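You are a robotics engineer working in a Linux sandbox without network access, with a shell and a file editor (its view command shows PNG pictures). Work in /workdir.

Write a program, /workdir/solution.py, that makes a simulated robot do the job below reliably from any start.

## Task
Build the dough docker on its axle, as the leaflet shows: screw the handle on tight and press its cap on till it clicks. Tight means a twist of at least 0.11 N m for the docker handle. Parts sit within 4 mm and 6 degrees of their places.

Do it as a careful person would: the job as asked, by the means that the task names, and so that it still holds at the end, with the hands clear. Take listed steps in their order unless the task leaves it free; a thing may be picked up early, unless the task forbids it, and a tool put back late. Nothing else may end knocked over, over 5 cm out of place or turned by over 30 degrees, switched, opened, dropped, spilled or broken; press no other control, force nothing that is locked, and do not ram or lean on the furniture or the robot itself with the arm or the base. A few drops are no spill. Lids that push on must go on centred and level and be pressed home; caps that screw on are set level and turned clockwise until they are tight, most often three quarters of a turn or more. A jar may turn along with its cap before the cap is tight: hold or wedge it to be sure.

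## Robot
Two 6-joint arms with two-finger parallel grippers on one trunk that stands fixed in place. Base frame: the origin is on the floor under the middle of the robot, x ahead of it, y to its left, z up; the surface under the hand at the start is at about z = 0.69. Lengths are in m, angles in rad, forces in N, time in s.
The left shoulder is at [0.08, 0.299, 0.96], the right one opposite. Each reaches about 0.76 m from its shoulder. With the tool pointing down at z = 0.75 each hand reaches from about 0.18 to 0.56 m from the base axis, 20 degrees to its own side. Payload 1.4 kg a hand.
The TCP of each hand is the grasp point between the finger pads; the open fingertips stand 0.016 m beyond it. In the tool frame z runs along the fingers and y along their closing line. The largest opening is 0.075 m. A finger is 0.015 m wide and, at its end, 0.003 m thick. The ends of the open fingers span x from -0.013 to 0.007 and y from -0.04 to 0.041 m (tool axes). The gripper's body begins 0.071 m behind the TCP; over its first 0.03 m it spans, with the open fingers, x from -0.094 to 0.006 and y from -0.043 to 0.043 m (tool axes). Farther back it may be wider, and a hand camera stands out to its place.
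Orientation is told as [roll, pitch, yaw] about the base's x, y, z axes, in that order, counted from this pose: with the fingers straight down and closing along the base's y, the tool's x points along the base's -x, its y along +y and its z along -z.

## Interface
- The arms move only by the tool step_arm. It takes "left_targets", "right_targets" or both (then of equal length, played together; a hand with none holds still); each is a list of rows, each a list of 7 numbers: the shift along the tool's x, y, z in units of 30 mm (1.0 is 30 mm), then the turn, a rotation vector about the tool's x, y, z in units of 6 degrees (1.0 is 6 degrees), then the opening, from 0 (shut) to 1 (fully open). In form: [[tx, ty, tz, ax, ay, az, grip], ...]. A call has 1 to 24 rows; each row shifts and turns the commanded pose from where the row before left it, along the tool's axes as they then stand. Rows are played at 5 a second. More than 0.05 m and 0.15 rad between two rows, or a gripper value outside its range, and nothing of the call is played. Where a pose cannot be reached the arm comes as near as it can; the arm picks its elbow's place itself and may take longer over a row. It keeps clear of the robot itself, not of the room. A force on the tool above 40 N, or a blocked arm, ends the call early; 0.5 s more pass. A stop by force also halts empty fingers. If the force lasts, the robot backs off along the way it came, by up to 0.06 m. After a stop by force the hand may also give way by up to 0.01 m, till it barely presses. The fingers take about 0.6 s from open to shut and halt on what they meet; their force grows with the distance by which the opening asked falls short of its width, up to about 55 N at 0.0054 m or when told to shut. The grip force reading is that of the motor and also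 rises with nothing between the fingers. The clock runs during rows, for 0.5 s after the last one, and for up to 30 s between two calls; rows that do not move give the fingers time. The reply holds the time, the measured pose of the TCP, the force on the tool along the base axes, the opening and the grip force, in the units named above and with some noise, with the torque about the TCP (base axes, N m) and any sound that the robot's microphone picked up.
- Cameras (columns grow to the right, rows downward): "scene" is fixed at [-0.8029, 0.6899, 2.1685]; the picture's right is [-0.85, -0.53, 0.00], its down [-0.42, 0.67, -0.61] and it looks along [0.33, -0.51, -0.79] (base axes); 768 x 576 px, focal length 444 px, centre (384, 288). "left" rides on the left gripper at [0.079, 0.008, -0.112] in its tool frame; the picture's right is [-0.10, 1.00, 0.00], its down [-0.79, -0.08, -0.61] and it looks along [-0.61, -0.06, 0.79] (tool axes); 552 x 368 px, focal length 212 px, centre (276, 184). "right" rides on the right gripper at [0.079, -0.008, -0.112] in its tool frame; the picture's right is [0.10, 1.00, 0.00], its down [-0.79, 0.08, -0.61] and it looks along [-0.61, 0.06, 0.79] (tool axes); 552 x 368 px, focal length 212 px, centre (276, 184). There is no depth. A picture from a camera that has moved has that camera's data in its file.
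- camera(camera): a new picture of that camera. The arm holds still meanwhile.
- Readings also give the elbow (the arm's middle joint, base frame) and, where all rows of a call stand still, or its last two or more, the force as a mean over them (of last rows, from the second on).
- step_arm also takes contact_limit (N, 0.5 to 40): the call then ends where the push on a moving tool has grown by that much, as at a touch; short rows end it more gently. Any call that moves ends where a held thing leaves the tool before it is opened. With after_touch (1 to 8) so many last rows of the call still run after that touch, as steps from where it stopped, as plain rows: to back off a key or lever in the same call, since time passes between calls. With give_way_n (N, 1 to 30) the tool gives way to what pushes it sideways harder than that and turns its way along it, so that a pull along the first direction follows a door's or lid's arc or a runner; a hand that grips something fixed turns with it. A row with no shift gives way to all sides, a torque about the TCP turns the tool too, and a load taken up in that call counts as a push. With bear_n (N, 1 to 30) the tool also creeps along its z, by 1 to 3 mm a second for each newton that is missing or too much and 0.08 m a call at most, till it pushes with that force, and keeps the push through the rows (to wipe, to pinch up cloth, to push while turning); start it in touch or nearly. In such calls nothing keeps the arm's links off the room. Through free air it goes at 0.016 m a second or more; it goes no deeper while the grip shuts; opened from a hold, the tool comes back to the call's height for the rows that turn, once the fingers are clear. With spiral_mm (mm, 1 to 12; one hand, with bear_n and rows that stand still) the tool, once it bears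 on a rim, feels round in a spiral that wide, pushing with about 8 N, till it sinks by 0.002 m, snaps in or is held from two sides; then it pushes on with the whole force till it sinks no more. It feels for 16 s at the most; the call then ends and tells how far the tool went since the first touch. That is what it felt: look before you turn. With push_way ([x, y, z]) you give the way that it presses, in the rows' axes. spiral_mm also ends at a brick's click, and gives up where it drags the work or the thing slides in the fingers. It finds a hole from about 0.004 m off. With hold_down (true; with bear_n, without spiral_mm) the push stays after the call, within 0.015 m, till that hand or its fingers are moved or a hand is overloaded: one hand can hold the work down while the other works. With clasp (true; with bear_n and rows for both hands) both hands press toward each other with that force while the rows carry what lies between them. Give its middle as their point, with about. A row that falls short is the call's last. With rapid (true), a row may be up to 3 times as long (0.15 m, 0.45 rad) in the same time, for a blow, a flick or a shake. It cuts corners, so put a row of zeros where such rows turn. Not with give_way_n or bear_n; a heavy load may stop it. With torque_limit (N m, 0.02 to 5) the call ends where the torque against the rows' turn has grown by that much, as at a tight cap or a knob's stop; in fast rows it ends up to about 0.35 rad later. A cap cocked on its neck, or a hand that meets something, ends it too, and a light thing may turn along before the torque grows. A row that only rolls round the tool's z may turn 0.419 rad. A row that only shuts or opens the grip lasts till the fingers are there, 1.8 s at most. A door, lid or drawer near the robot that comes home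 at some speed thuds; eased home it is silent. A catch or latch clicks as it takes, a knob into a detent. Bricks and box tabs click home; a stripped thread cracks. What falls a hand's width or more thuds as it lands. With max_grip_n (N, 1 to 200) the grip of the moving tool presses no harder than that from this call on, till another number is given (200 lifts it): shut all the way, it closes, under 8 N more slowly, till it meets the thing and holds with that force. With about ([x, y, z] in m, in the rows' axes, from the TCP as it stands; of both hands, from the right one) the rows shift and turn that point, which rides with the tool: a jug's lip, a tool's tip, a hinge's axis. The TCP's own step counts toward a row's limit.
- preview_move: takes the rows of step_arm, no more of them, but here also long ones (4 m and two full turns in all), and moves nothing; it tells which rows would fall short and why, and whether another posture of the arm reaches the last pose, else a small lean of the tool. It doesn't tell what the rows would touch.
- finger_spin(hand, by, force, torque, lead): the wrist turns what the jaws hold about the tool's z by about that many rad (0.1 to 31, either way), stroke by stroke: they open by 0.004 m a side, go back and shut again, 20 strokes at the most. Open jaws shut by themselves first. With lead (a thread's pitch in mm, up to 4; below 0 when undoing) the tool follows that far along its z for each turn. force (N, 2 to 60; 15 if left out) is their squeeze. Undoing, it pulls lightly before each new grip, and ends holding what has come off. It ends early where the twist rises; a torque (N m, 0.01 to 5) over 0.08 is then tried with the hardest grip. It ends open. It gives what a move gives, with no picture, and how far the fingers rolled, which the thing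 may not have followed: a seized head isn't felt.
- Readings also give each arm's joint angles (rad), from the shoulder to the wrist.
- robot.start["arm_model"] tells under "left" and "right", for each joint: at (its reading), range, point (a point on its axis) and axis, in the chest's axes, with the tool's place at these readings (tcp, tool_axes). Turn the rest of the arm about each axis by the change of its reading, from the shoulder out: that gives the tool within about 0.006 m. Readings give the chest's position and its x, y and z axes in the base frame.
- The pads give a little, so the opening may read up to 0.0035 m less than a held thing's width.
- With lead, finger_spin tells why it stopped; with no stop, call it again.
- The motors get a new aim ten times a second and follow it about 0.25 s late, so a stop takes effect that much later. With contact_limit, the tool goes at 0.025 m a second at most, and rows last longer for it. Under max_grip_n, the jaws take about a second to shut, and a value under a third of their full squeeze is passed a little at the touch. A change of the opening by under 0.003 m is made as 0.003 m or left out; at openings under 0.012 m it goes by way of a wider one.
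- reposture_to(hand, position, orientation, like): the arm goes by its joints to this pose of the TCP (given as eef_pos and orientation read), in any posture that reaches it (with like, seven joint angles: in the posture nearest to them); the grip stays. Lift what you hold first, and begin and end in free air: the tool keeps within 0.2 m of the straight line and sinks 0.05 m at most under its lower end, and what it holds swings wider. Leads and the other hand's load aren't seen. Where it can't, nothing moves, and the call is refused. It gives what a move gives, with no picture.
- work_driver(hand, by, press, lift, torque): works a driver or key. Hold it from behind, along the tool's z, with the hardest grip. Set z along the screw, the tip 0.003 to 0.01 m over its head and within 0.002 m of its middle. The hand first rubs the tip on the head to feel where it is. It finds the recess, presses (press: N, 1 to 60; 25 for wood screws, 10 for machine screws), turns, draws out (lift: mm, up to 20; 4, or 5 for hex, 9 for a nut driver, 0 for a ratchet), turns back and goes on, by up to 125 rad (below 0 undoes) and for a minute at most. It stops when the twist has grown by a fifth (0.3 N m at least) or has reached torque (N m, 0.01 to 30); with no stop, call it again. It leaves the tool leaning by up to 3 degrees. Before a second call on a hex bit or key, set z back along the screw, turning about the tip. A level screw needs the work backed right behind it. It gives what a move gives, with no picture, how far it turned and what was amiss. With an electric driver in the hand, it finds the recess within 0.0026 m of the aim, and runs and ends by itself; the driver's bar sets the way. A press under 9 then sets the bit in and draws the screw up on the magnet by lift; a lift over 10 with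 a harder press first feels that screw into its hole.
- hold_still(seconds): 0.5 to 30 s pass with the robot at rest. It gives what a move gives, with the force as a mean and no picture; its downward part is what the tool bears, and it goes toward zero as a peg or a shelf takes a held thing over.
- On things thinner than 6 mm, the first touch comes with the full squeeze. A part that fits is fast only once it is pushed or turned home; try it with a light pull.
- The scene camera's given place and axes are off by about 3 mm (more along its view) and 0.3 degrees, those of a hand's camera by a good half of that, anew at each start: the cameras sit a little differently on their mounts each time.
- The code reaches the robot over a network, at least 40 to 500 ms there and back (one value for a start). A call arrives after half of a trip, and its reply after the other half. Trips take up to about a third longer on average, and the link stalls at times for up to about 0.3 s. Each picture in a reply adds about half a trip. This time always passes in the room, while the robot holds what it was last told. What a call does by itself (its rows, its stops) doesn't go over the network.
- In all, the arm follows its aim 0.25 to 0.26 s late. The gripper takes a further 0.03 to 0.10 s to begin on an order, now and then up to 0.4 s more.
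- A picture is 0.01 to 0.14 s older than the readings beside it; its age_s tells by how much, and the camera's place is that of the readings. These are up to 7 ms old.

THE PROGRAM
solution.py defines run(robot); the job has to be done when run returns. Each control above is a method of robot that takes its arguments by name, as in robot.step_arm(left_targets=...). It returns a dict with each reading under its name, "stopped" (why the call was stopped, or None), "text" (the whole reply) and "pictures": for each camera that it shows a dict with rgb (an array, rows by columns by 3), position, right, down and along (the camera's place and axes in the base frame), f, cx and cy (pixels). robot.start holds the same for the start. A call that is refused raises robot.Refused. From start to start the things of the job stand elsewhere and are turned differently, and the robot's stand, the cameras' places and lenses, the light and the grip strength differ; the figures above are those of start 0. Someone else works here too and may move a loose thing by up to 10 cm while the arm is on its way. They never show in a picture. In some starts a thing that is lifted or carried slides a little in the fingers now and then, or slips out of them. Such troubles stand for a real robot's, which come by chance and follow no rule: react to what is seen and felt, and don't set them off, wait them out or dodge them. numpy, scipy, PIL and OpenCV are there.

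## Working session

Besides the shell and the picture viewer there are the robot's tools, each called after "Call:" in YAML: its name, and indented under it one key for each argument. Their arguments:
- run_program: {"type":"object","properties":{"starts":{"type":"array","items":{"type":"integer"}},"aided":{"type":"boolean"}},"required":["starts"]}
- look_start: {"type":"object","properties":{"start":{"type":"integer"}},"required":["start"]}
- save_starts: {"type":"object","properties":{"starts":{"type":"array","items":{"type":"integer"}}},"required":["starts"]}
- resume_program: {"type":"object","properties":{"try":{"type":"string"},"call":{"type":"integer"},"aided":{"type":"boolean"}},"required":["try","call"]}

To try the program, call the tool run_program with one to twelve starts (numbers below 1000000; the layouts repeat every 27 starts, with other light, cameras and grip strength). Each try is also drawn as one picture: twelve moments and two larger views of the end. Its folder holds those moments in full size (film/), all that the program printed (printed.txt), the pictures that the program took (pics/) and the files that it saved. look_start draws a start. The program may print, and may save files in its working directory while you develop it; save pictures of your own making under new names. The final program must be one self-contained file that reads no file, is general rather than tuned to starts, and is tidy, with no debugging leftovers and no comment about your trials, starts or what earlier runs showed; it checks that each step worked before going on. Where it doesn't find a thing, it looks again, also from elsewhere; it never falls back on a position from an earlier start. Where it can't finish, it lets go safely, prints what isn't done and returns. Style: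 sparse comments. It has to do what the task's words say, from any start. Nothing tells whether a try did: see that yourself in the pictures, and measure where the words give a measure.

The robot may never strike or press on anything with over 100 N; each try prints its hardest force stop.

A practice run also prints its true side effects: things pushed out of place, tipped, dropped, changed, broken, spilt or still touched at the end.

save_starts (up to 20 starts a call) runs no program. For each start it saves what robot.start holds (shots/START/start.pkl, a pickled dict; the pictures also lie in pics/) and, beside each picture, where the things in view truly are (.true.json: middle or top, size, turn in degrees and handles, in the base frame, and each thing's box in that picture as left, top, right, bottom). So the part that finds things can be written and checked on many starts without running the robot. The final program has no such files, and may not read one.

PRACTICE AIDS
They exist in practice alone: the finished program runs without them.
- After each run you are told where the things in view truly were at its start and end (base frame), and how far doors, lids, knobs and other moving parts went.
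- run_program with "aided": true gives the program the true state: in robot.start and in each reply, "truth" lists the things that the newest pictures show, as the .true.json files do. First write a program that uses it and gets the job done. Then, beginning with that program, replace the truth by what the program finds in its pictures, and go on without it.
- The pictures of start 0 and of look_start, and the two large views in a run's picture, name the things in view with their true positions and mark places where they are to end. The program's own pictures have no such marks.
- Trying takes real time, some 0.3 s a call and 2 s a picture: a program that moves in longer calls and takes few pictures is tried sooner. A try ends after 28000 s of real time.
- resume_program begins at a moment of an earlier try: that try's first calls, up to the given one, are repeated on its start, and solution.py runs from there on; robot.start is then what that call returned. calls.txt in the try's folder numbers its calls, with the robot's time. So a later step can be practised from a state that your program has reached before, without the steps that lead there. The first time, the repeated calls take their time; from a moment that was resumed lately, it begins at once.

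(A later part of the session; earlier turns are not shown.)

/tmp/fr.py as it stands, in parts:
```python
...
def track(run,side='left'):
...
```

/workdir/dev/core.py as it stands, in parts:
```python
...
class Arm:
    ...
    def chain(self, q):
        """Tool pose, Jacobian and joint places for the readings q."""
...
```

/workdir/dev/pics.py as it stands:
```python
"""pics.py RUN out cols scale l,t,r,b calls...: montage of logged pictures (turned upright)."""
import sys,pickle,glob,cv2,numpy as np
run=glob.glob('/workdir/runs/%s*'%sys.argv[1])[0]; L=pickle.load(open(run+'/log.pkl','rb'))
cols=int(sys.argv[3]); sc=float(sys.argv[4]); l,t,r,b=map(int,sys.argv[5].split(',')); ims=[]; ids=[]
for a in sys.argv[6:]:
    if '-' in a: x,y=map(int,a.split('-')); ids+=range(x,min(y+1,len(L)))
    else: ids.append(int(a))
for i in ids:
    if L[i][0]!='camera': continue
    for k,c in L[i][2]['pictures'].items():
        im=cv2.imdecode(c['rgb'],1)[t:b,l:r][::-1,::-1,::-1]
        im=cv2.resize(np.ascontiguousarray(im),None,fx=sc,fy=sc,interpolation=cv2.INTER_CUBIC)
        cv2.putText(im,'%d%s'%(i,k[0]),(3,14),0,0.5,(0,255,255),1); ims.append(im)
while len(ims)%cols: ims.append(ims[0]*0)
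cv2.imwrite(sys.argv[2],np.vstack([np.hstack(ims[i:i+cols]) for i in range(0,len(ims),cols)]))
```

```bash
cd /workdir; show(){ awk -v a=$2 -v b=$3 '{n=substr($1,2)+0; if(n>=a&&n<=b)print}' runs/$1/notes.txt | grep -v -e '  full' | cut -c1-190; }; show 016_start2 68 175; echo; show 016_start4 95 181
```

```text
[68] down [ 4.2911  1.6452 20.5289] [0.4 0.6 1.2]
[71] down [ 2.5311 -0.32   13.7455] [-2.6  0.7  1.3]
[73]    target 0.536 (np.True_, array([ 4.2842, -1.3024]))
[73] look left 2 2 2.9353
[82] centred [-0.211   0.3909  7.9483] [ 2.3 -1.4 -0.9] yaw 0.0146 [ 5.0576 23.5858  9.     14.2713 11.0889 12.211 ] TRUE wheel d=[ 4.9 -2.4  0.5] yaw -25.0 tilt 0
[83] pressed [-0.286   0.459   7.2654] [-1.5 -0.2  0. ]
[84] shut 0.0 [ 1.3867 -0.0376  8.558 ] [-2.3  1.7  0.6]
[84] TROUBLE the wheel was not gripped well
[86] plan wheel [0.4041 0.2366 0.7065] 0.0383 ('left', -0.3868, 0.4)
[89]    solid block 0.5304 [0.8 0.1]
[89]    target 0.3693 (np.True_, array([1.1294, 0.5773]))
[89] look left 5 4 1.1181
[90] down [-2.3152 -1.158  16.6478] [1.  0.4 0.1]
[92] down [-2.8722  0.1915  7.9162] [-0.2 -0.5  0. ]
[94]    target 0.5471 (np.True_, array([-0.35  ,  1.2243]))
[94] look left 2 2 1.015
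[96] centred [-0.6491  0.3406  7.6778] [-1.8  0.7  1.3] yaw -0.0021 [ 4.6312 22.7898  9.     12.322  10.7022 11.2007] TRUE wheel d=[ 5.6 -2.1  0.6] yaw -7.0 tilt 0
[97] pressed [0.9827 0.1687 3.1667] [-1.7  0.5  2. ]
[98] shut 0.0328 [ 3.1857 -0.2733  4.5792] [-1.7  0.1  2.6]
[100]    held 0.5651 [ 2.4751  0.5687 -0.    ] 0.0 0.2554 w 0.0328 TRUE wheel d=[ 5.2 -0.8  0.1] yaw -7.0 tilt 1
[100]    solid block 0.5253 [-0.8 -0.1]
[100] look left 6 4 0.4333
[103]    held 0.664 [-0.4708 -0.0535  0.    ] 0.0 0.2642 w 0.0328 TRUE wheel d=[ 4.2 -2.4  0.5] yaw -29.0 tilt 1
[103] look left 5 5 1.3508
[105]    held 0.6581 [ 0.135  -0.3105  0.    ] 0.0 0.2537 w 0.0328 TRUE wheel d=[ 3.6 -3.9  0.6] yaw -30.0 tilt 1
[105] look left 5 5 1.1358
[110] hover 0.4504 [0.463  0.0362 0.9285] [0.4628 0.0358 0.919 ]
[111] lower 0.9135 [-1.3143  1.0015 -1.1267] [ 0.3 -1.5  1.8]
[112] lower 0.857 [-1.6494  2.5077 -0.4391] [0.2 0.  0.3]
[115] stacked wheel 0.5019 [ 0.6854 -1.0699] TRUE wheel d=[ 3.8 -3.2  0. ] yaw -27.0 tilt 0
[115] plan spacer [ 0.5178 -0.0659  0.706 ] 0.0175 ('left', -0.0342, 0.5)
[118]    solid block 0.6206 [-5.3  1.8]
[118]    solid handle 0.3545 [4.  1.5]
[118]    target 0.5517 (np.True_, array([0.4847, 0.5036]))
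[118] look left 6 6 1.1359
[119] down [ 4.4844 -6.6167 19.83  ] [-3.5  2.4  0.6]
[122] down [-4.2296  4.6031  3.8966] [-2.   0.9  0.1]
[127]    solid block 0.6649 [-3.5  5. ]
[127]    solid handle 0.4785 [2.2 0.1]
[127]    target 0.5515 (np.True_, array([0.802 , 0.9737]))
[127] look left 7 6 1.2968
[136] centred [-2.2367  1.3943  1.0055] [-1.5  0.9  4.6] yaw 0.0 [ 4.0172 27.6685 14.8914 10.7231 11.5301 10.8578] TRUE ring d=[ 2.6 -4.1  0.1] yaw 167.0 tilt 0
[145] centred [-2.3007  1.4138  1.2237] [-2.1  1.3  4.4] yaw 0.0 [ 4.0172 27.6685 14.8914 10.7231 11.5301 10.8578] TRUE ring d=[ 2.6 -4.1  0.1] yaw 167.0 tilt 0
[154] centred [-2.1907  1.2708  1.4218] [-1.7  1.   4.8] yaw 0.0 [ 4.0172 27.6685 14.8914 10.7231 11.5301 10.8578] TRUE ring d=[ 2.6 -4.1  0.1] yaw 167.0 tilt 0
[155] shut 0.0248 [-2.5574  0.9205  1.0287] [-1.3  0.8  5. ]
[155] TROUBLE a place is out of reach
[155] put [0.4417 0.1775 0.706 ] -0.3101
[156] TEXT step_arm left hand out of reach, approached as far as the arm can: row 8 (row 8: the arm is stretched; short by 0.011 m and 0.017 rad)
[157] STOP step_arm stopped in row 21 (left hand): the arm was blocked (hand on something outside); the commanded pose is now the measured one
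[157] TEXT step_arm stops so far: 1 | stopped in row 21 (left hand): the arm was blocked (hand on something outside); the commanded pose is now the measured one
[157] TROUBLE the arm was stopped
[158] TEXT step_arm stops so far: 1
[159] TEXT step_arm stops so far: 1
[160] TEXT step_arm stops so far: 1
[160] put [0.4417 0.1775 0.706 ] -0.3101
[161] TEXT step_arm stops so far: 1
[162] TEXT step_arm stops so far: 1
[163]    held 0.6389 [-0.5918  0.9634 -0.    ] 0.0 0.2618 w 0.0248 TRUE ring d=[ 4.3 -1.3 -0.1] yaw 152.0 tilt 1
[163]    solid block 0.6278 [8.8 1. ]
[163]    new wheel [0.4503 0.3155 0.7065] 0.5347
[163]    new cap [ 0.3823 -0.0281  0.708 ] 0.5797
[163]    new spacer [ 0.4391 -0.1021  0.706 ] 0.5026
[163] look left 3 3 0.0
[164] TEXT step_arm stops so far: 1
[164] set [-0.1647  1.1851  1.0231] [-0.2  0.1  0.4]
[165] TEXT step_arm stops so far: 1
[166] TEXT step_arm stops so far: 1
[167]    solid block 0.6693 [-4.9  0.3]
[167]    target 0.4955 (np.True_, array([-1.2402, -0.6984]))
[167]    new wheel [0.5421 0.1629 0.7065] 0.5797
[167]    new cap [ 0.387  -0.0538  0.708 ] 0.592
[167] look left 6 5 0.9894
[167] plan spacer [0.4413 0.1786 0.706 ] 0.0472 ('left', -0.3078, 0.4)
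[168] TEXT step_arm stops so far: 1
[169]    solid block 0.6441 [ 6.3 -3.7]
[169]    target 0.5392 (np.True_, array([ 0.7265, -0.108 ]))
[169]    new spacer [ 0.4549 -0.1738  0.706 ] 0.5122
[169] look left 6 6 0.5966
[170] TEXT step_arm stops so far: 1
[170] down [-3.0586 -0.935  18.2732] [-0.4 -0.7  0.9]
[171] TEXT step_arm stops so far: 1
[172] TEXT step_arm stops so far: 1
[173] TEXT step_arm stops so far: 1
[173] down [-1.6305  1.0259  3.016 ] [0.1 0.2 0.7]
[174]    solid block 0.6589 [0.3 8.6]
[174]    target 0.6004 (np.True_, array([0.6124, 0.7282]))
[174] look left 3 3 0.4028
[175] TEXT step_arm stops so far: 1

[95] lower 0.857 [-3.0656  1.898   0.4363] [ 0.9 -0.5  0.4]
[98] stacked wheel 0.7107 [ 0.4934 -1.2175] TRUE wheel d=[-1.2 -3.4  0. ] yaw -2.0 tilt 0
[98] plan spacer [ 0.4586 -0.1363  0.7061] 0.0245 ('left', -0.8302, 0.5)
[101]    target 0.6806 (np.True_, array([ 2.5325, -0.5765]))
[101] look left 5 5 1.3835
[102] down [-3.3306 -0.8411 18.8949] [-1.4  3.2  0.7]
[104] down [-1.6592  0.5278  2.6907] [-2.7  1.2  1.4]
[105]    target 0.8879 (False, array([15.0503, -2.8205]))
[105] look left 2 1 1.1649
[105] TROUBLE the spacer is not where it was
[108] plan spacer [ 0.5671 -0.1247  0.706 ] 0.008 None
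[108] TROUBLE a spacer cannot be reached
[108] plan spacer [ 0.476  -0.2046  0.706 ] 0.019 ('left', -0.721, 0.7)
[110]    solid handle 0.492 [-1.2  0.5]
[110]    target 0.693 (np.True_, array([-1.876 , -0.1197]))
[110] look left 6 6 0.9595
[111] down [ 3.1437  0.4243 18.7379] [-1.9  1.5  0. ]
[115] down [0.1594 0.3071 6.5203] [-0.9  2.1  0.5]
[116]    target 0.6095 (np.False_, array([0.35  , 1.0372]))
[116] look left 1 1 1.2258
[116] TROUBLE the spacer is not where it was
[118] plan spacer [ 0.5567 -0.1952  0.7061] 0.008 None
[118] TROUBLE a spacer cannot be reached
[118] plan spacer [ 0.4905 -0.2752  0.706 ] 0.008 None
[118] TROUBLE a spacer cannot be reached
[118] plan spacer [ 0.5709 -0.2658  0.706 ] 0.019 ('right', 1.5068, 0.4)
[123]    solid handle 0.3977 [7.3 2. ]
[123]    target 0.4205 (np.True_, array([ 4.9251, -0.0347]))
[123]    new spacer [ 0.4719 -0.2052  0.706 ] 0.374
[123] look right 5 5 2.6411
[124] down [-1.2135 -0.9069 17.8745] [-1.5 -0.6  0.4]
[125] down [ 1.6338 -0.9361  5.9898] [-1.7 -0.3 -0.1]
[126]    solid handle 0.4194 [ 1.1 -1.1]
[126]    target 0.4848 (np.True_, array([0.335 , 0.1342]))
[126] look right 5 5 0.592
[131] centred [-0.6256  0.3101  2.6384] [ 1.7  0.2 -0.6] yaw 0.0 [ 5.2874 19.2081  9.     13.35   15.6732 13.8494] TRUE ring d=[-3.2 -5.4  0.1] yaw 12.0 tilt 0
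[132] shut 0.0238 [-0.7693  0.3256  2.633 ] [-0.5 -0.2 -0.2]
[135]    held 0.7178 [-7.0032  1.9201  0.    ] 0.0 0.2618 w 0.0238 TRUE ring d=[ -5.4 -12.8   0.4] yaw 13.0 tilt 1
[135]    solid handle 0.4361 [-1.9  3.5]
[135]    new spacer [ 0.4018 -0.0812  0.706 ] 0.4537
[135]    new cap [ 0.2759 -0.2036  0.708 ] 0.5416
[135] look right 6 6 1.3
[135] put [0.4171 0.1269 0.706 ] 0.8737
[139]    held 0.6419 [ 1.1499 -3.1311 -0.    ] 0.0 0.2618 w 0.0238 TRUE ring d=[-6.3 -8.1 -2.1] yaw -24.0 tilt 2
[139] look right 3 3 0.6705
[140] set [ 9.3281  6.2079 15.6458] [-0.5 -0.5  1.5]
[143]    target 0.4338 (np.True_, array([-0.7383,  4.915 ]))
[143] look right 6 5 1.5315
[143] plan spacer [0.4276 0.1342 0.706 ] 0.0571 ('right', 0.8677, 0.4)
[146]    target 0.4643 (np.True_, array([-0.7497, -0.4531]))
[146] look right 5 5 0.2453
[147] down [ 3.7278  6.4031 23.5406] [-0.7 -0.4  1.8]
[152] down [-4.4615 -3.8753  1.0299] [-1.9 -2.1  0.3]
[159]    target 0.5224 (np.True_, array([-0.7234,  0.5365]))
[159] look right 4 4 0.6192
[165] centred [-0.7464  0.1695  2.643 ] [-1.7 -1.9  0.4] yaw 0.0 [ 4.5477 24.7637 11.4415 11.2422 15.2777 12.4316] TRUE ring d=[-3.9 -4.7 -0. ] yaw -24.0 tilt 0
[166] shut 0.0 [0.1614 1.142  4.5103] [ 0.9  0.1 -0.6]
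[166] TROUBLE the spacer was not gripped well
[168] plan spacer [ 0.4002 -0.0858  0.706 ] 0.0188 ('right', 0.8814, 0.4)
[171]    solid block 0.5554 [-0.6  0.9]
[171]    target 0.4807 (np.True_, array([0.8674, 2.4999]))
[171] look right 6 6 1.4941
[172] down [ 2.9648  3.642  25.0042] [0.6 0.5 0.9]
[174] down [-0.4876 -2.2049  3.9267] [-1.1 -1.9  1.5]
[176]    solid block 0.619 [1.4 0.2]
[176]    target 0.5639 (np.True_, array([-0.0121,  0.5706]))
[176] look right 5 5 0.8064
[178] centred [ 0.71   -0.5301  2.0427] [ 0.  -0.9  1.2] yaw 0.0 [ 5.4765 27.5187 11.3855 11.18   14.5728 12.5123] TRUE ring d=[-5.1 -5.1 -0. ] yaw 149.0 tilt 0
[179] shut 0.0238 [ 0.4234 -0.5147  1.9092] [-0.4 -0.6  2.3]
[181]    held 0.6169 [ 3.4468 -0.2751  0.    ] 0.0 0.2618 w 0.0238 TRUE ring d=[-5.3 -2.9 -0.9] yaw 156.0 tilt 1
[181]    solid block 0.5808 [ 0.3 -0.8]
[181] look right 6 5 0.4201
[181] TROUBLE no free place to set a thing down
[181] TROUBLE no free place to set a thing down
[181] END
```

```bash
cd /workdir; cat > /tmp/t6.py <<'E'
import sys; sys.path.insert(0,'/tmp')
from fr import *
a,T=track(sys.argv[1],sys.argv[2]); np.set_printoptions(precision=3,suppress=True,linewidth=200)
for t in T:
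    if int(sys.argv[3])<=t['i']<=int(sys.argv[4]):
        print(t['i'],'q0',t['q0'],a.chain(t['q0'])[0])
        for c in t['C'][::2]: print('     ',c,a.chain(c)[0])
        print('   end',t['q'],a.chain(t['q'])[0],t['F'])
E
python3 /tmp/t6.py 016_start2 left 156 157; python3 /tmp/t6.py 016_start4 right 139 141; grep -h "short\|reach" runs/016*/notes.txt | grep TEXT | cut -c1-200; python3 dev/pics.py 016_start4 /tmp/v125.png 3 2.4 176,110,376,290 101 105 116 126 135 139 159 176 181
```

```text
156 q0 [0.716 1.449 0.494 0.864 1.891 0.651] [ 0.514 -0.059  0.721]
      [0.711 1.489 0.515 0.914 1.888 0.644] [ 0.494 -0.039  0.691]
      [0.711 1.46  0.492 0.948 1.881 0.645] [ 0.498 -0.043  0.712]
      [0.694 1.431 0.425 0.967 1.878 0.636] [ 0.518 -0.049  0.746]
      [0.673 1.41  0.35  1.008 1.874 0.624] [ 0.535 -0.047  0.778]
      [0.649 1.35  0.35  1.025 1.869 0.611] [ 0.547 -0.039  0.811]
      [0.624 1.332 0.35  1.069 1.864 0.596] [ 0.548 -0.022  0.819]
      [0.599 0.953 0.573 0.841 1.858 0.582] [ 0.585 -0.03   0.986]
      [0.575 1.216 0.35  1.099 1.853 0.565] [ 0.568 -0.001  0.882]
      [0.552 1.152 0.35  1.098 1.848 0.549] [0.577 0.008 0.919]
      [0.534 0.576 0.765 0.692 1.845 0.538] [0.577 0.021 1.155]
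      [0.518 1.01  0.35  1.06  1.842 0.523] [0.593 0.022 1.005]
      [0.513 0.748 0.35  0.808 1.841 0.519] [0.598 0.023 1.204]
      [0.506 1.037 0.35  1.048 1.834 0.507] [0.599 0.027 0.99 ]
   end [0.664 1.345 0.35  0.958 1.881 0.63 ] [ 0.556 -0.055  0.819] [-0.3  0.5 -0.4]
157 q0 [0.664 1.345 0.35  0.958 1.881 0.63 ] [ 0.556 -0.055  0.819]
      [0.506 1.037 0.35  1.048 1.834 0.507] [0.599 0.027 0.99 ]
      [0.494 0.879 0.35  0.868 1.823 0.477] [0.618 0.024 1.113]
      [0.481 0.763 0.602 0.716 1.809 0.441] [0.62  0.032 1.107]
      [0.465 0.714 0.807 0.632 1.793 0.4  ] [0.617 0.043 1.065]
      [0.448 0.683 0.984 0.565 1.776 0.356] [0.609 0.056 1.021]
      [0.43  0.66  1.148 0.505 1.758 0.31 ] [0.597 0.073 0.976]
      [0.412 0.642 1.305 0.45  1.74  0.263] [0.579 0.091 0.932]
      [0.393 0.627 1.455 0.399 1.722 0.215] [0.557 0.111 0.891]
      [0.375 0.614 1.596 0.353 1.704 0.169] [0.53  0.13  0.853]
      [0.357 0.603 1.726 0.311 1.688 0.125] [0.501 0.15  0.821]
      [0.341 0.592 1.845 0.275 1.673 0.085] [0.471 0.168 0.795]
      [0.326 0.583 1.949 0.243 1.659 0.048] [0.443 0.183 0.774]
      [0.314 0.575 2.036 0.218 1.648 0.018] [0.417 0.197 0.759]
   end [ 0.597  0.757  1.903 -0.165  1.717  0.224] [0.464 0.043 0.745] [ 0.3 -0.8  1. ]
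140 q0 [ 0.877  1.11   0.928  0.653  1.583 -0.008] [0.424 0.134 0.785]
      [0.884 1.136 0.907 0.64  1.572 0.003] [0.422 0.142 0.778]
      [0.884 1.12  0.926 0.639 1.579 0.003] [0.422 0.139 0.781]
      [0.886 1.135 0.936 0.616 1.579 0.005] [0.42  0.14  0.772]
      [0.888 1.15  0.945 0.595 1.578 0.007] [0.419 0.14  0.762]
      [0.891 1.167 0.95  0.574 1.577 0.008] [0.417 0.141 0.752]
      [0.893 1.186 0.954 0.555 1.576 0.01 ] [0.416 0.142 0.742]
      [0.895 1.205 0.956 0.536 1.575 0.011] [0.415 0.142 0.732]
      [0.896 1.215 0.956 0.528 1.574 0.012] [0.414 0.142 0.728]
      [0.896 1.215 0.956 0.528 1.574 0.012] [0.414 0.142 0.728]
   end [ 0.89   1.184  0.947  0.538  1.583 -0.003] [0.423 0.144 0.746] [-0.5 -0.5  1.5]
141 q0 [ 0.89   1.184  0.947  0.538  1.583 -0.003] [0.423 0.144 0.746]
      [0.896 1.215 0.956 0.528 1.574 0.012] [0.414 0.142 0.728]
      [0.896 1.215 0.956 0.528 1.574 0.012] [0.414 0.142 0.728]
   end [ 0.89   1.187  0.95   0.535  1.583 -0.002] [0.422 0.144 0.744] [1.  0.3 0.7]
[156] TEXT step_arm left hand out of reach, approached as far as the arm can: row 8 (row 8: the arm is stretched; short by 0.011 m and 0.017 rad)
```

View /tmp/v125.png

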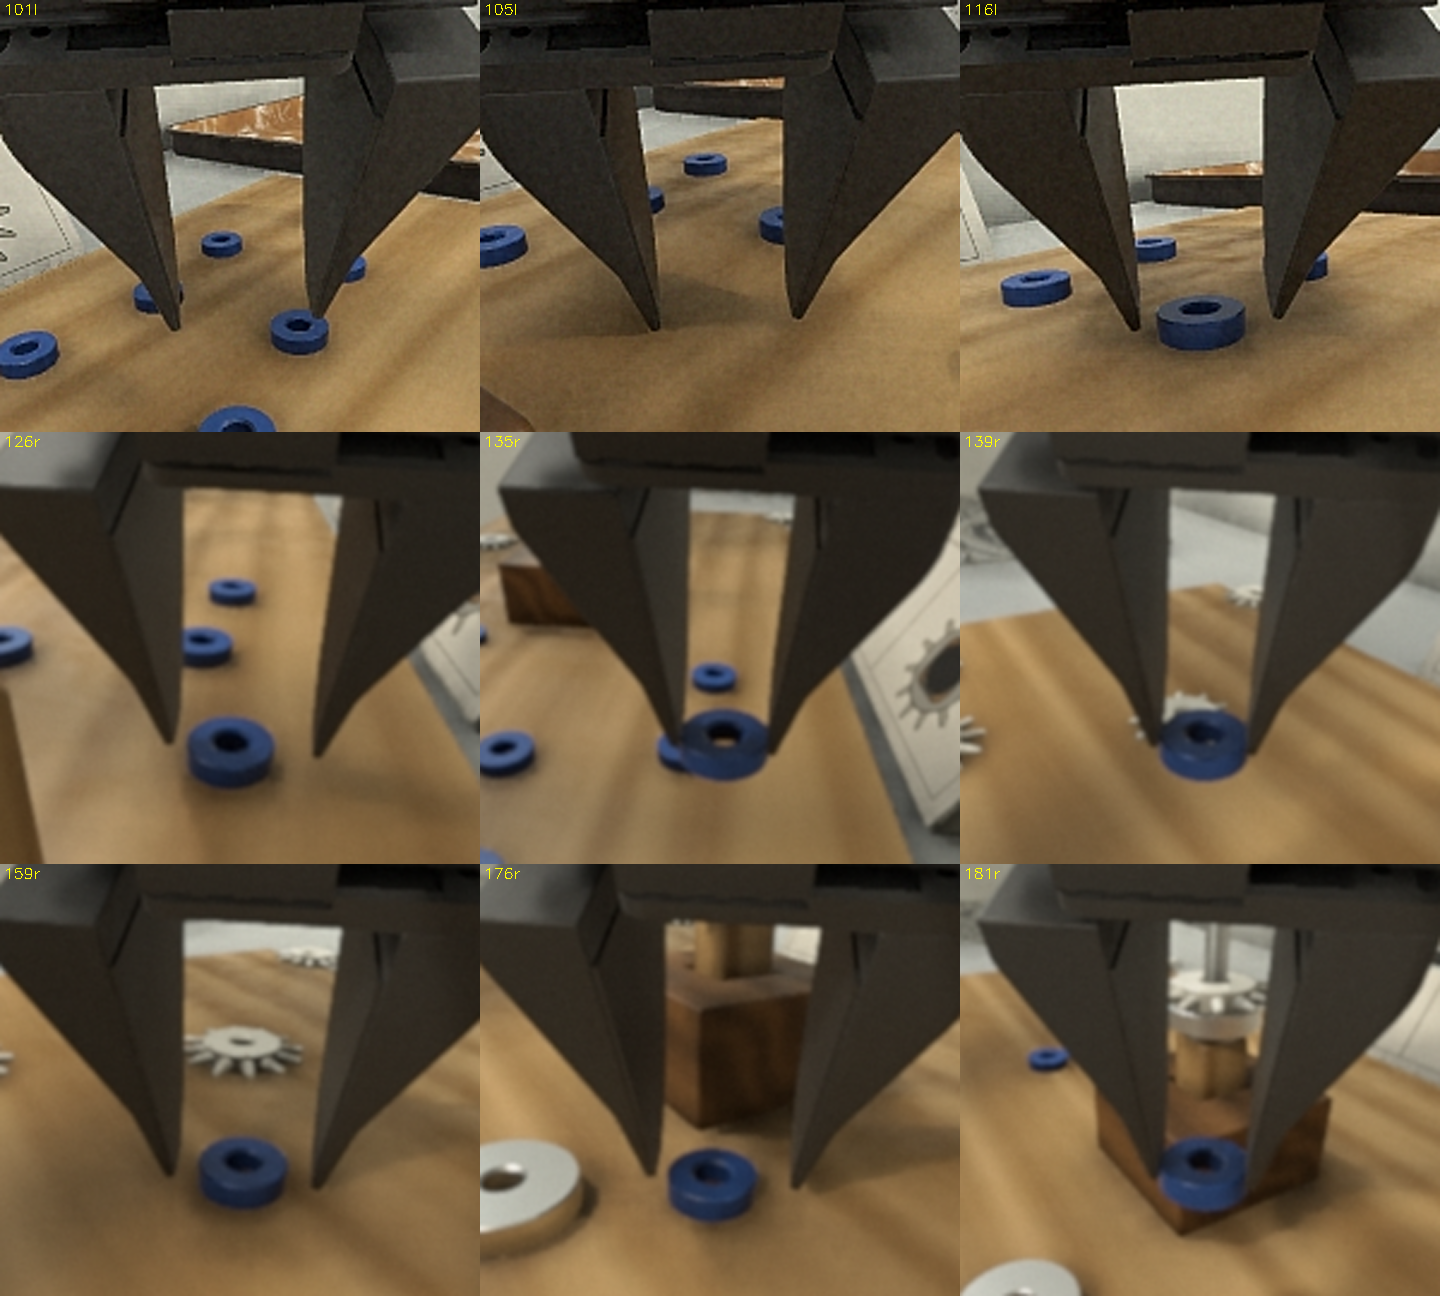

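```bash
cd /workdir/dev; ls -la; wc -l *.py; cat core.py
```

```text
total 192
drwxr-xr-x 2 agent agent  4096 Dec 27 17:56 .
drwxr-xr-x 8 agent agent  4096 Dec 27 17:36 ..
-rw-r--r-- 1 agent agent 13459 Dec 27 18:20 core.py
-rw-r--r-- 1 agent agent   906 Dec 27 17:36 crops.py
-rw-r--r-- 1 agent agent   809 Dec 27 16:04 e1.py
-rw-r--r-- 1 agent agent  1300 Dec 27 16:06 e2.py
-rw-r--r-- 1 agent agent  1858 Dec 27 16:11 e3.py
-rw-r--r-- 1 agent agent  1324 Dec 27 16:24 e4.py
-rw-r--r-- 1 agent agent  2534 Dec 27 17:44 harness.py
-rw-r--r-- 1 agent agent 29365 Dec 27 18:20 job.py
-rw-r--r-- 1 agent agent  3362 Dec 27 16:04 lib0.py
-rw-r--r-- 1 agent agent  8400 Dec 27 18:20 map.py
-rwxr-xr-x 1 agent agent   139 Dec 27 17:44 mk.sh
-rw-r--r-- 1 agent agent   738 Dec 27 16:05 mont.py
-rw-r--r-- 1 agent agent   924 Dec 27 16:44 pics.py
-rw-r--r-- 1 agent agent  1547 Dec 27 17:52 rec.py
-rw-r--r-- 1 agent agent  1789 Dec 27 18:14 replay.py
-rw-r--r-- 1 agent agent  6272 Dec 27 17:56 room.py
-rw-r--r-- 1 agent agent  6464 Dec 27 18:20 solid.py
-rw-r--r-- 1 agent agent 11974 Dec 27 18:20 vis.py
-rw-r--r-- 1 agent agent  5042 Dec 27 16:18 vis0.py
-rw-r--r-- 1 agent agent 10143 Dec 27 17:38 vis1.py
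-rw-r--r-- 1 agent agent  7134 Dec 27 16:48 x1.py
-rw-r--r-- 1 agent agent  6525 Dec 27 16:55 x1b.py
-rw-r--r-- 1 agent agent  1242 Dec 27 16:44 x2.py
-rw-r--r-- 1 agent agent  5887 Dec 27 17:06 x3.py
   306 core.py
    17 crops.py
    21 e1.py
    28 e2.py
    43 e3.py
    29 e4.py
    47 harness.py
   603 job.py
    68 lib0.py
   187 map.py
    17 mont.py
    15 pics.py
    30 rec.py
    34 replay.py
   121 room.py
   114 solid.py
   240 vis.py
    95 vis0.py
   201 vis1.py
   132 x1.py
   117 x1b.py
    25 x2.py
    95 x3.py
  2585 total
"""Build the dough docker: thread flanges, wheels and spacers on the axle, screw the handle on, press the cap home."""
import itertools
from functools import cached_property

import cv2
import numpy as np
from scipy.spatial.transform import Rotation

BOARD = 0.702
# Heights of the block's top, the axle's collar, its shoulder and its tip.
BLOCK, COLLAR, SHOULDER, TIP = BOARD + np.array([0.045, 0.0725, 0.205, 0.217])
UP = np.array([0.0, 0.0, 1.0])
DOWN = np.diag([-1.0, 1.0, -1.0])
OPENING, TOUCH = 0.075, 5.0


class Trouble(Exception):
    """A step did not work."""


class Dropped(Trouble):
    """The held thing is gone."""

    def __init__(self, kind, place):
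        super().__init__(f'the {kind} slipped out of the fingers')
        self.place = place


def rot(v):
    return cv2.Rodrigues(np.asarray(v, float))[0]


def turn_of(R):
    return Rotation.from_matrix(R).as_rotvec()


def cross(a, b):
    return a[..., [1, 2, 0]] * b[..., [2, 0, 1]] - a[..., [2, 0, 1]] * b[..., [1, 2, 0]]


def norm(v):
    return np.linalg.norm(v, axis=-1)


def wrap(angle, period=2 * np.pi):
    return (angle + period / 2) % period - period / 2


def heading(yaw):
    return np.array([np.cos(yaw), np.sin(yaw), 0.0])


def tool(yaw, lean):
    """Tool axes with a level closing line and the fingers leaning toward the heading."""
    return rot([0, 0, yaw]) @ rot([0, -lean, 0]) @ DOWN


def camera_axes(shot):
    u, _, v = np.linalg.svd(np.array([shot['right'], shot['down'], shot['along']]).T)
    return u @ v


class Arm:
    """One arm: its kinematics, a learnt model of where the hand truly is, and moves that lead the joints' friction."""

    JOINTS = [0, 1, 3, 4, 5, 6]
    FRICTION = np.array([4.5, 22, 15, 17, 13, 15]) * 1e-3
    BACKLASH = np.array([-2.2, -1.2, 0, -0.8, -2.7, -3.3]) * 1e-3
    TERMS = 54

    def __init__(self, robot, side):
        self.robot, self.side = robot, side
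        start = robot.start
        model = start['arm_model'][side]
        chest, origin = np.array(start['chest axes']).T, np.array(start['chest position'])
        self.zero = np.array(model['at'])[self.JOINTS]
        self.limits = np.array(model['range'])[self.JOINTS]
        self.points = np.array(model['point'])[self.JOINTS] @ chest.T + origin
        axes = np.array(model['axis'])[self.JOINTS] @ chest.T
        self.axes = axes / norm(axes)[:, None]
        self.tcp = chest @ np.array(model['tcp']) + origin
        self.tcp_axes = rot(turn_of(chest @ np.array(model['tool_axes']).T))
        shot = start['pictures'][side]
        self.eye = (np.array(shot['position']) - self.tcp) @ self.tcp_axes
        self.eye_axes = self.tcp_axes.T @ camera_axes(shot)
        self.base = self.points[0]
        self.theta = np.zeros(self.TERMS)
        self.band = self.FRICTION.copy()
        self.aim, self.way, self.play = self.zero.copy(), np.zeros(6), np.zeros(6)
        self.q, self.grip, self.held, self.covered, self.clicks = self.zero.copy(), 1.0, None, [None], 0
        self.read(start)

    def chain(self, q):
        """Tool pose, Jacobian and joint places for the readings q."""
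        R, t = np.eye(3), np.zeros(3)
        points, axes = np.empty((6, 3)), np.empty((6, 3))
        for i in range(6):
            points[i], axes[i] = R @ self.points[i] + t, R @ self.axes[i]
            R = R @ rot(self.axes[i] * (q[i] - self.zero[i]))
            t = points[i] - R @ self.points[i]
        p = R @ self.tcp + t
        return p, R @ self.tcp_axes, np.vstack([cross(axes, p - points).T, axes.T]), points

    def model(self, q, play=0.0):
        """True tool pose, Jacobian, true camera pose and that pose's change with each learnt term."""
        p, R, J, P = self.chain(q)
        masses = np.array([1.0, 1.0, 0.4, 0.35, 0.6])
        centres = np.array([(P[1] + P[2]) / 2, (P[2] + P[3]) / 2, P[4], P[5], p + R @ [-0.04, 0, -0.09]])
        arms = np.triu(np.ones((6, 6)))[:, 1:, None] * (centres - P[:, None])
        load = 9.81 * (J[3:].T * cross(masses @ arms, -UP)).sum(1)
        swing = q - [0, 0.7, 1.4, 0.8, 1.57, 0]
        terms = np.array([np.full(6, 0.04), 0.01 * load, 0.002 * play * np.ones(6), 0.015 * swing, 0.01 * swing ** 2])
        p, R, J, P = self.chain(q + self.BACKLASH * play + (terms * self.theta[:30].reshape(5, 6)).sum(0))
        links = np.array([P[2] - P[1], P[3] - P[2], p - P[3]])
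        eye, eye_axes = p + R @ self.eye, R @ self.eye_axes
        shifts = np.vstack([0.008 * np.eye(3), 0.003 * R.T, 0.007 * links])
        turns = np.vstack([0.012 * np.eye(3), 0.012 * R.T, 0.03 * links])
        pivots = np.vstack([[P[0]] * 3, [p] * 3, P[1:4]])
        body = np.vstack([np.hstack([shifts, 0 * shifts]), np.hstack([cross(turns, p - pivots), turns])]).T
        spin = 0.003 * eye_axes.T
        mount = np.vstack([np.hstack([0.0015 * eye_axes.T, 0 * spin]), np.hstack([cross(spin, p - eye), spin])]).T
        twist = body @ self.theta[30:48]
        p, R = p + twist[:3], rot(twist[3:]) @ R
        eye_axes = R @ self.eye_axes
        eye = p + R @ self.eye + 0.0015 * eye_axes @ self.theta[48:51]
        eye_axes = eye_axes @ rot(0.003 * self.theta[51:])
        return p, R, J, eye, eye_axes, np.hstack([J * row for row in terms] + [body, mount])

    def pose(self):
        return self.model(self.q, self.play)[:2]

    def place_of(self, point):
        p, R = self.pose()
        return p + R @ point

    def yaw(self):
        R = self.pose()[1]
        return np.arctan2(-R[0, 1], R[1, 1])

    def invert(self, p, R, q, forward, margin):
        q = np.array(q, float)
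        low, high = self.limits[:, 0] + margin, self.limits[:, 1] - margin
        low[2] = 0.35
        for _ in range(25):
            at, axes, J = forward(q)[:3]
            error = np.r_[p - at, 0.2 * cv2.Rodrigues(R @ axes.T)[0].ravel()]
            if norm(error) < 2e-5:
                break
            J = J * np.array([1, 1, 1, 0.2, 0.2, 0.2])[:, None]
            step = J.T @ np.linalg.solve(J @ J.T + 2e-5 * np.eye(6), error)
            moved = np.clip(q + step * min(1, 0.5 / np.abs(step).max()), low, high)
            if np.abs(moved - q).max() < 2e-5:
                break
            q = moved
        return q, norm(error)

    def solve(self, p, R, seed=None):
        """Readings that truly put the hand at this pose, or None."""
        if seed is None:
            out = p - self.base
            seed = np.array([np.arctan2(out[1], out[0]) * self.axes[0, 2], 0.7, 1.4, 0.8, 1.57, 0])
            seed, miss = self.invert(p, R, seed, self.chain, 0.0)
            if miss > 0.02:
                return None
        q, miss = self.invert(p, R, seed, self.model, 0.07)
        return q if miss < 3e-4 and q[2] > 0.55 else None

    def read(self, reply):
        side = self.side
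        R = Rotation.from_euler('xyz', reply[side + '_orientation']).as_matrix() @ DOWN
        seed = np.array(reply[side + '_joint angles'])[self.JOINTS]
        q = self.invert(np.array(reply[side + '_eef_pos']), R, seed, self.chain, -0.1)[0]
        self.play = np.clip(self.play + (q - self.q) / 0.003, -1, 1)
        self.q, self.reply = q, reply
        self.width = reply[side + '_width']
        self.force = np.array(reply[side + '_contact_force'])
        self.torque = np.array(reply[side + '_ft_torque'])

    def rows(self, aims, grip):
        """step_arm rows that take the commanded pose through these joint aims."""
        rows, last = [], self.aim
        p, R = self.chain(last)[:2]
        for aim in aims:
            at, axes = self.chain(aim)[:2]
            parts = int(max(norm(at - p) / 0.04, norm(turn_of(R.T @ axes)) / 0.13)) + 1
            for k in range(1, parts + 1):
                at, axes = self.chain(last + (aim - last) * k / parts)[:2]
                rows.append([*map(float, (at - p) @ R / 0.03), *map(float, turn_of(R.T @ axes) / np.radians(6)), grip])
                p, R = at, axes
            last = aim
        return rows

    def send(self, rows, **options):
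        for first in range(0, len(rows), 24):
            try:
                self.read(self.robot.step_arm(**{self.side + '_targets': rows[first:first + 24]}, **options))
            except self.robot.Refused as refusal:
                raise Trouble(f'a move was refused ({refusal})') from None
            self.clicks += any('heard' in line and ('snap' in line or 'click' in line) for line in self.reply['text'].splitlines())
            if self.reply['stopped']:
                self.aim, self.way = self.q, np.zeros(6)
            if self.held and self.width < 0.6 * WIDTHS[self.held.kind]:
                kind, self.held = self.held.kind, None
                raise Dropped(kind, self.pose()[0])
            if self.reply['stopped']:
                return False
        return True

    def follow(self, path, rest=3, firm=1.0, pressing=False, **options):
        """Take the readings along a joint path; the command runs ahead of each joint by its friction band."""
        aims, last, lead = [], self.q, np.clip(self.aim - self.q, -self.band, self.band)
        for q in path:
            ahead = np.where(np.abs(q - last) > 3e-4, np.sign(q - last), 0)
            reverse = (ahead != 0) & (ahead * lead < firm * self.band)
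            if not aims and reverse.any():
                aims += [last + np.where(reverse, share * firm * self.band * ahead, lead) for share in (0.5, 1)]
            lead = np.where(reverse, firm * self.band * ahead, lead)
            aims.append(q + lead)
            last = q
        before, rows, self.aim = self.q, self.rows(aims + aims[-1:] * rest, self.grip), aims[-1]
        if not self.send(rows, **options):
            return False
        if pressing or self.force[2] > TOUCH:
            self.way = np.zeros(6)
        else:
            self.learn(self.q - before, np.sign(lead))
        return True

    def learn(self, moved, way):
        """A joint that has slid lies at the edge of its friction band, and one that has turned back shows its width."""
        slid = moved * way > 0.002
        change = 0.3 * (slid & (way == -self.way)) * ((self.aim - self.q) * way - self.band) / 2
        self.band = np.clip(self.band + change, 0.6 * self.FRICTION, 1.8 * self.FRICTION)
        self.aim = np.where(slid, self.q + way * self.band, self.aim)
        self.way = np.where(slid, way, self.way)

    def line(self, p, R, step=0.008, seed=None):
        """Joint path along the straight line from the present true pose, or None."""
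        q = self.q if seed is None else seed
        at, axes = self.model(q)[:2]
        turn = turn_of(R @ axes.T)
        count = int(max(norm(p - at) / step, norm(turn) / (5 * step))) + 1
        path = []
        for k in np.arange(1, count + 1) / count:
            q = self.solve(at + k * (p - at), rot(k * turn) @ axes, q)
            if q is None:
                return None
            path.append(q)
        return path

    def glide(self, p, R, step=0.008, **options):
        path = self.line(p, R, step)
        if path is None:
            raise Trouble('a place is out of reach')
        return self.follow(path, **options)

    def move(self, p, R, step=0.008):
        """Go straight to a pose in free air."""
        for _ in range(3):
            if not self.glide(p, R, step):
                raise Trouble('the hand was stopped')
            if norm(self.pose()[0] - p) < 0.008:
                return
        raise Trouble('the hand falls short')

    def nudge(self, shift, kick=np.zeros(3), **options):
        """A small shift made with the three big joints; returns the way of each that stayed stuck."""
        before, step = self.q, np.linalg.solve(self.model(self.q)[2][:3, :3], shift)
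        step[np.abs(step) < 0.0012] = 0
        stride = np.r_[step + kick * (kick * step > 0), 0, 0, 0]
        self.follow([before + stride * share for share in (0.35, 0.7, 1)], rest=1, firm=0.9, **options)
        return np.sign(step) * ((self.q - before)[:3] * np.sign(step) < 0.3 * np.abs(step))

    def centre(self, point, aim, within=0.001):
        """Bring a point of the tool onto the aim, to within so much sideways, and keep just clear of what it touches."""
        kick = np.zeros(3)
        for _ in range(9):
            if self.force[2] > TOUCH:
                aim = np.r_[aim[:2], max(aim[2], self.place_of(point)[2] + 0.0015)]
            error = aim - self.place_of(point)
            if norm(error[:2]) < within and abs(error[2]) < 1.5 * within:
                break
            stuck = self.nudge(error, kick)
            kick = np.abs(stuck) * kick + 0.2 * self.band[:3] * stuck
        return norm((aim - self.place_of(point))[:2])

    def push(self, force):
        """Press straight down with this force, then ease off."""
        for newtons in (force, 1):
            way = [float(x) for x in -self.pose()[1][2]]
            self.send([[0.0] * 6 + [self.grip]] * 8, bear_n=newtons, push_way=way)
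        self.aim, self.way = self.q, np.zeros(6)

    def jaws(self, width, **options):
        self.grip = float(np.clip(width / OPENING, 0, 1))
        self.send([[0.0] * 6 + [self.grip]] * 2, **options)

    def release(self, width):
        self.held = None
        self.jaws(width)

    def shoot(self):
        shot = self.robot.camera(camera=self.side)['pictures'][self.side]
        R = camera_axes(shot) @ self.eye_axes.T
        q = self.invert(np.array(shot['position']) - R @ self.eye, R, self.q, self.chain, -0.1)[0]
        return Picture(shot, self, q)
```

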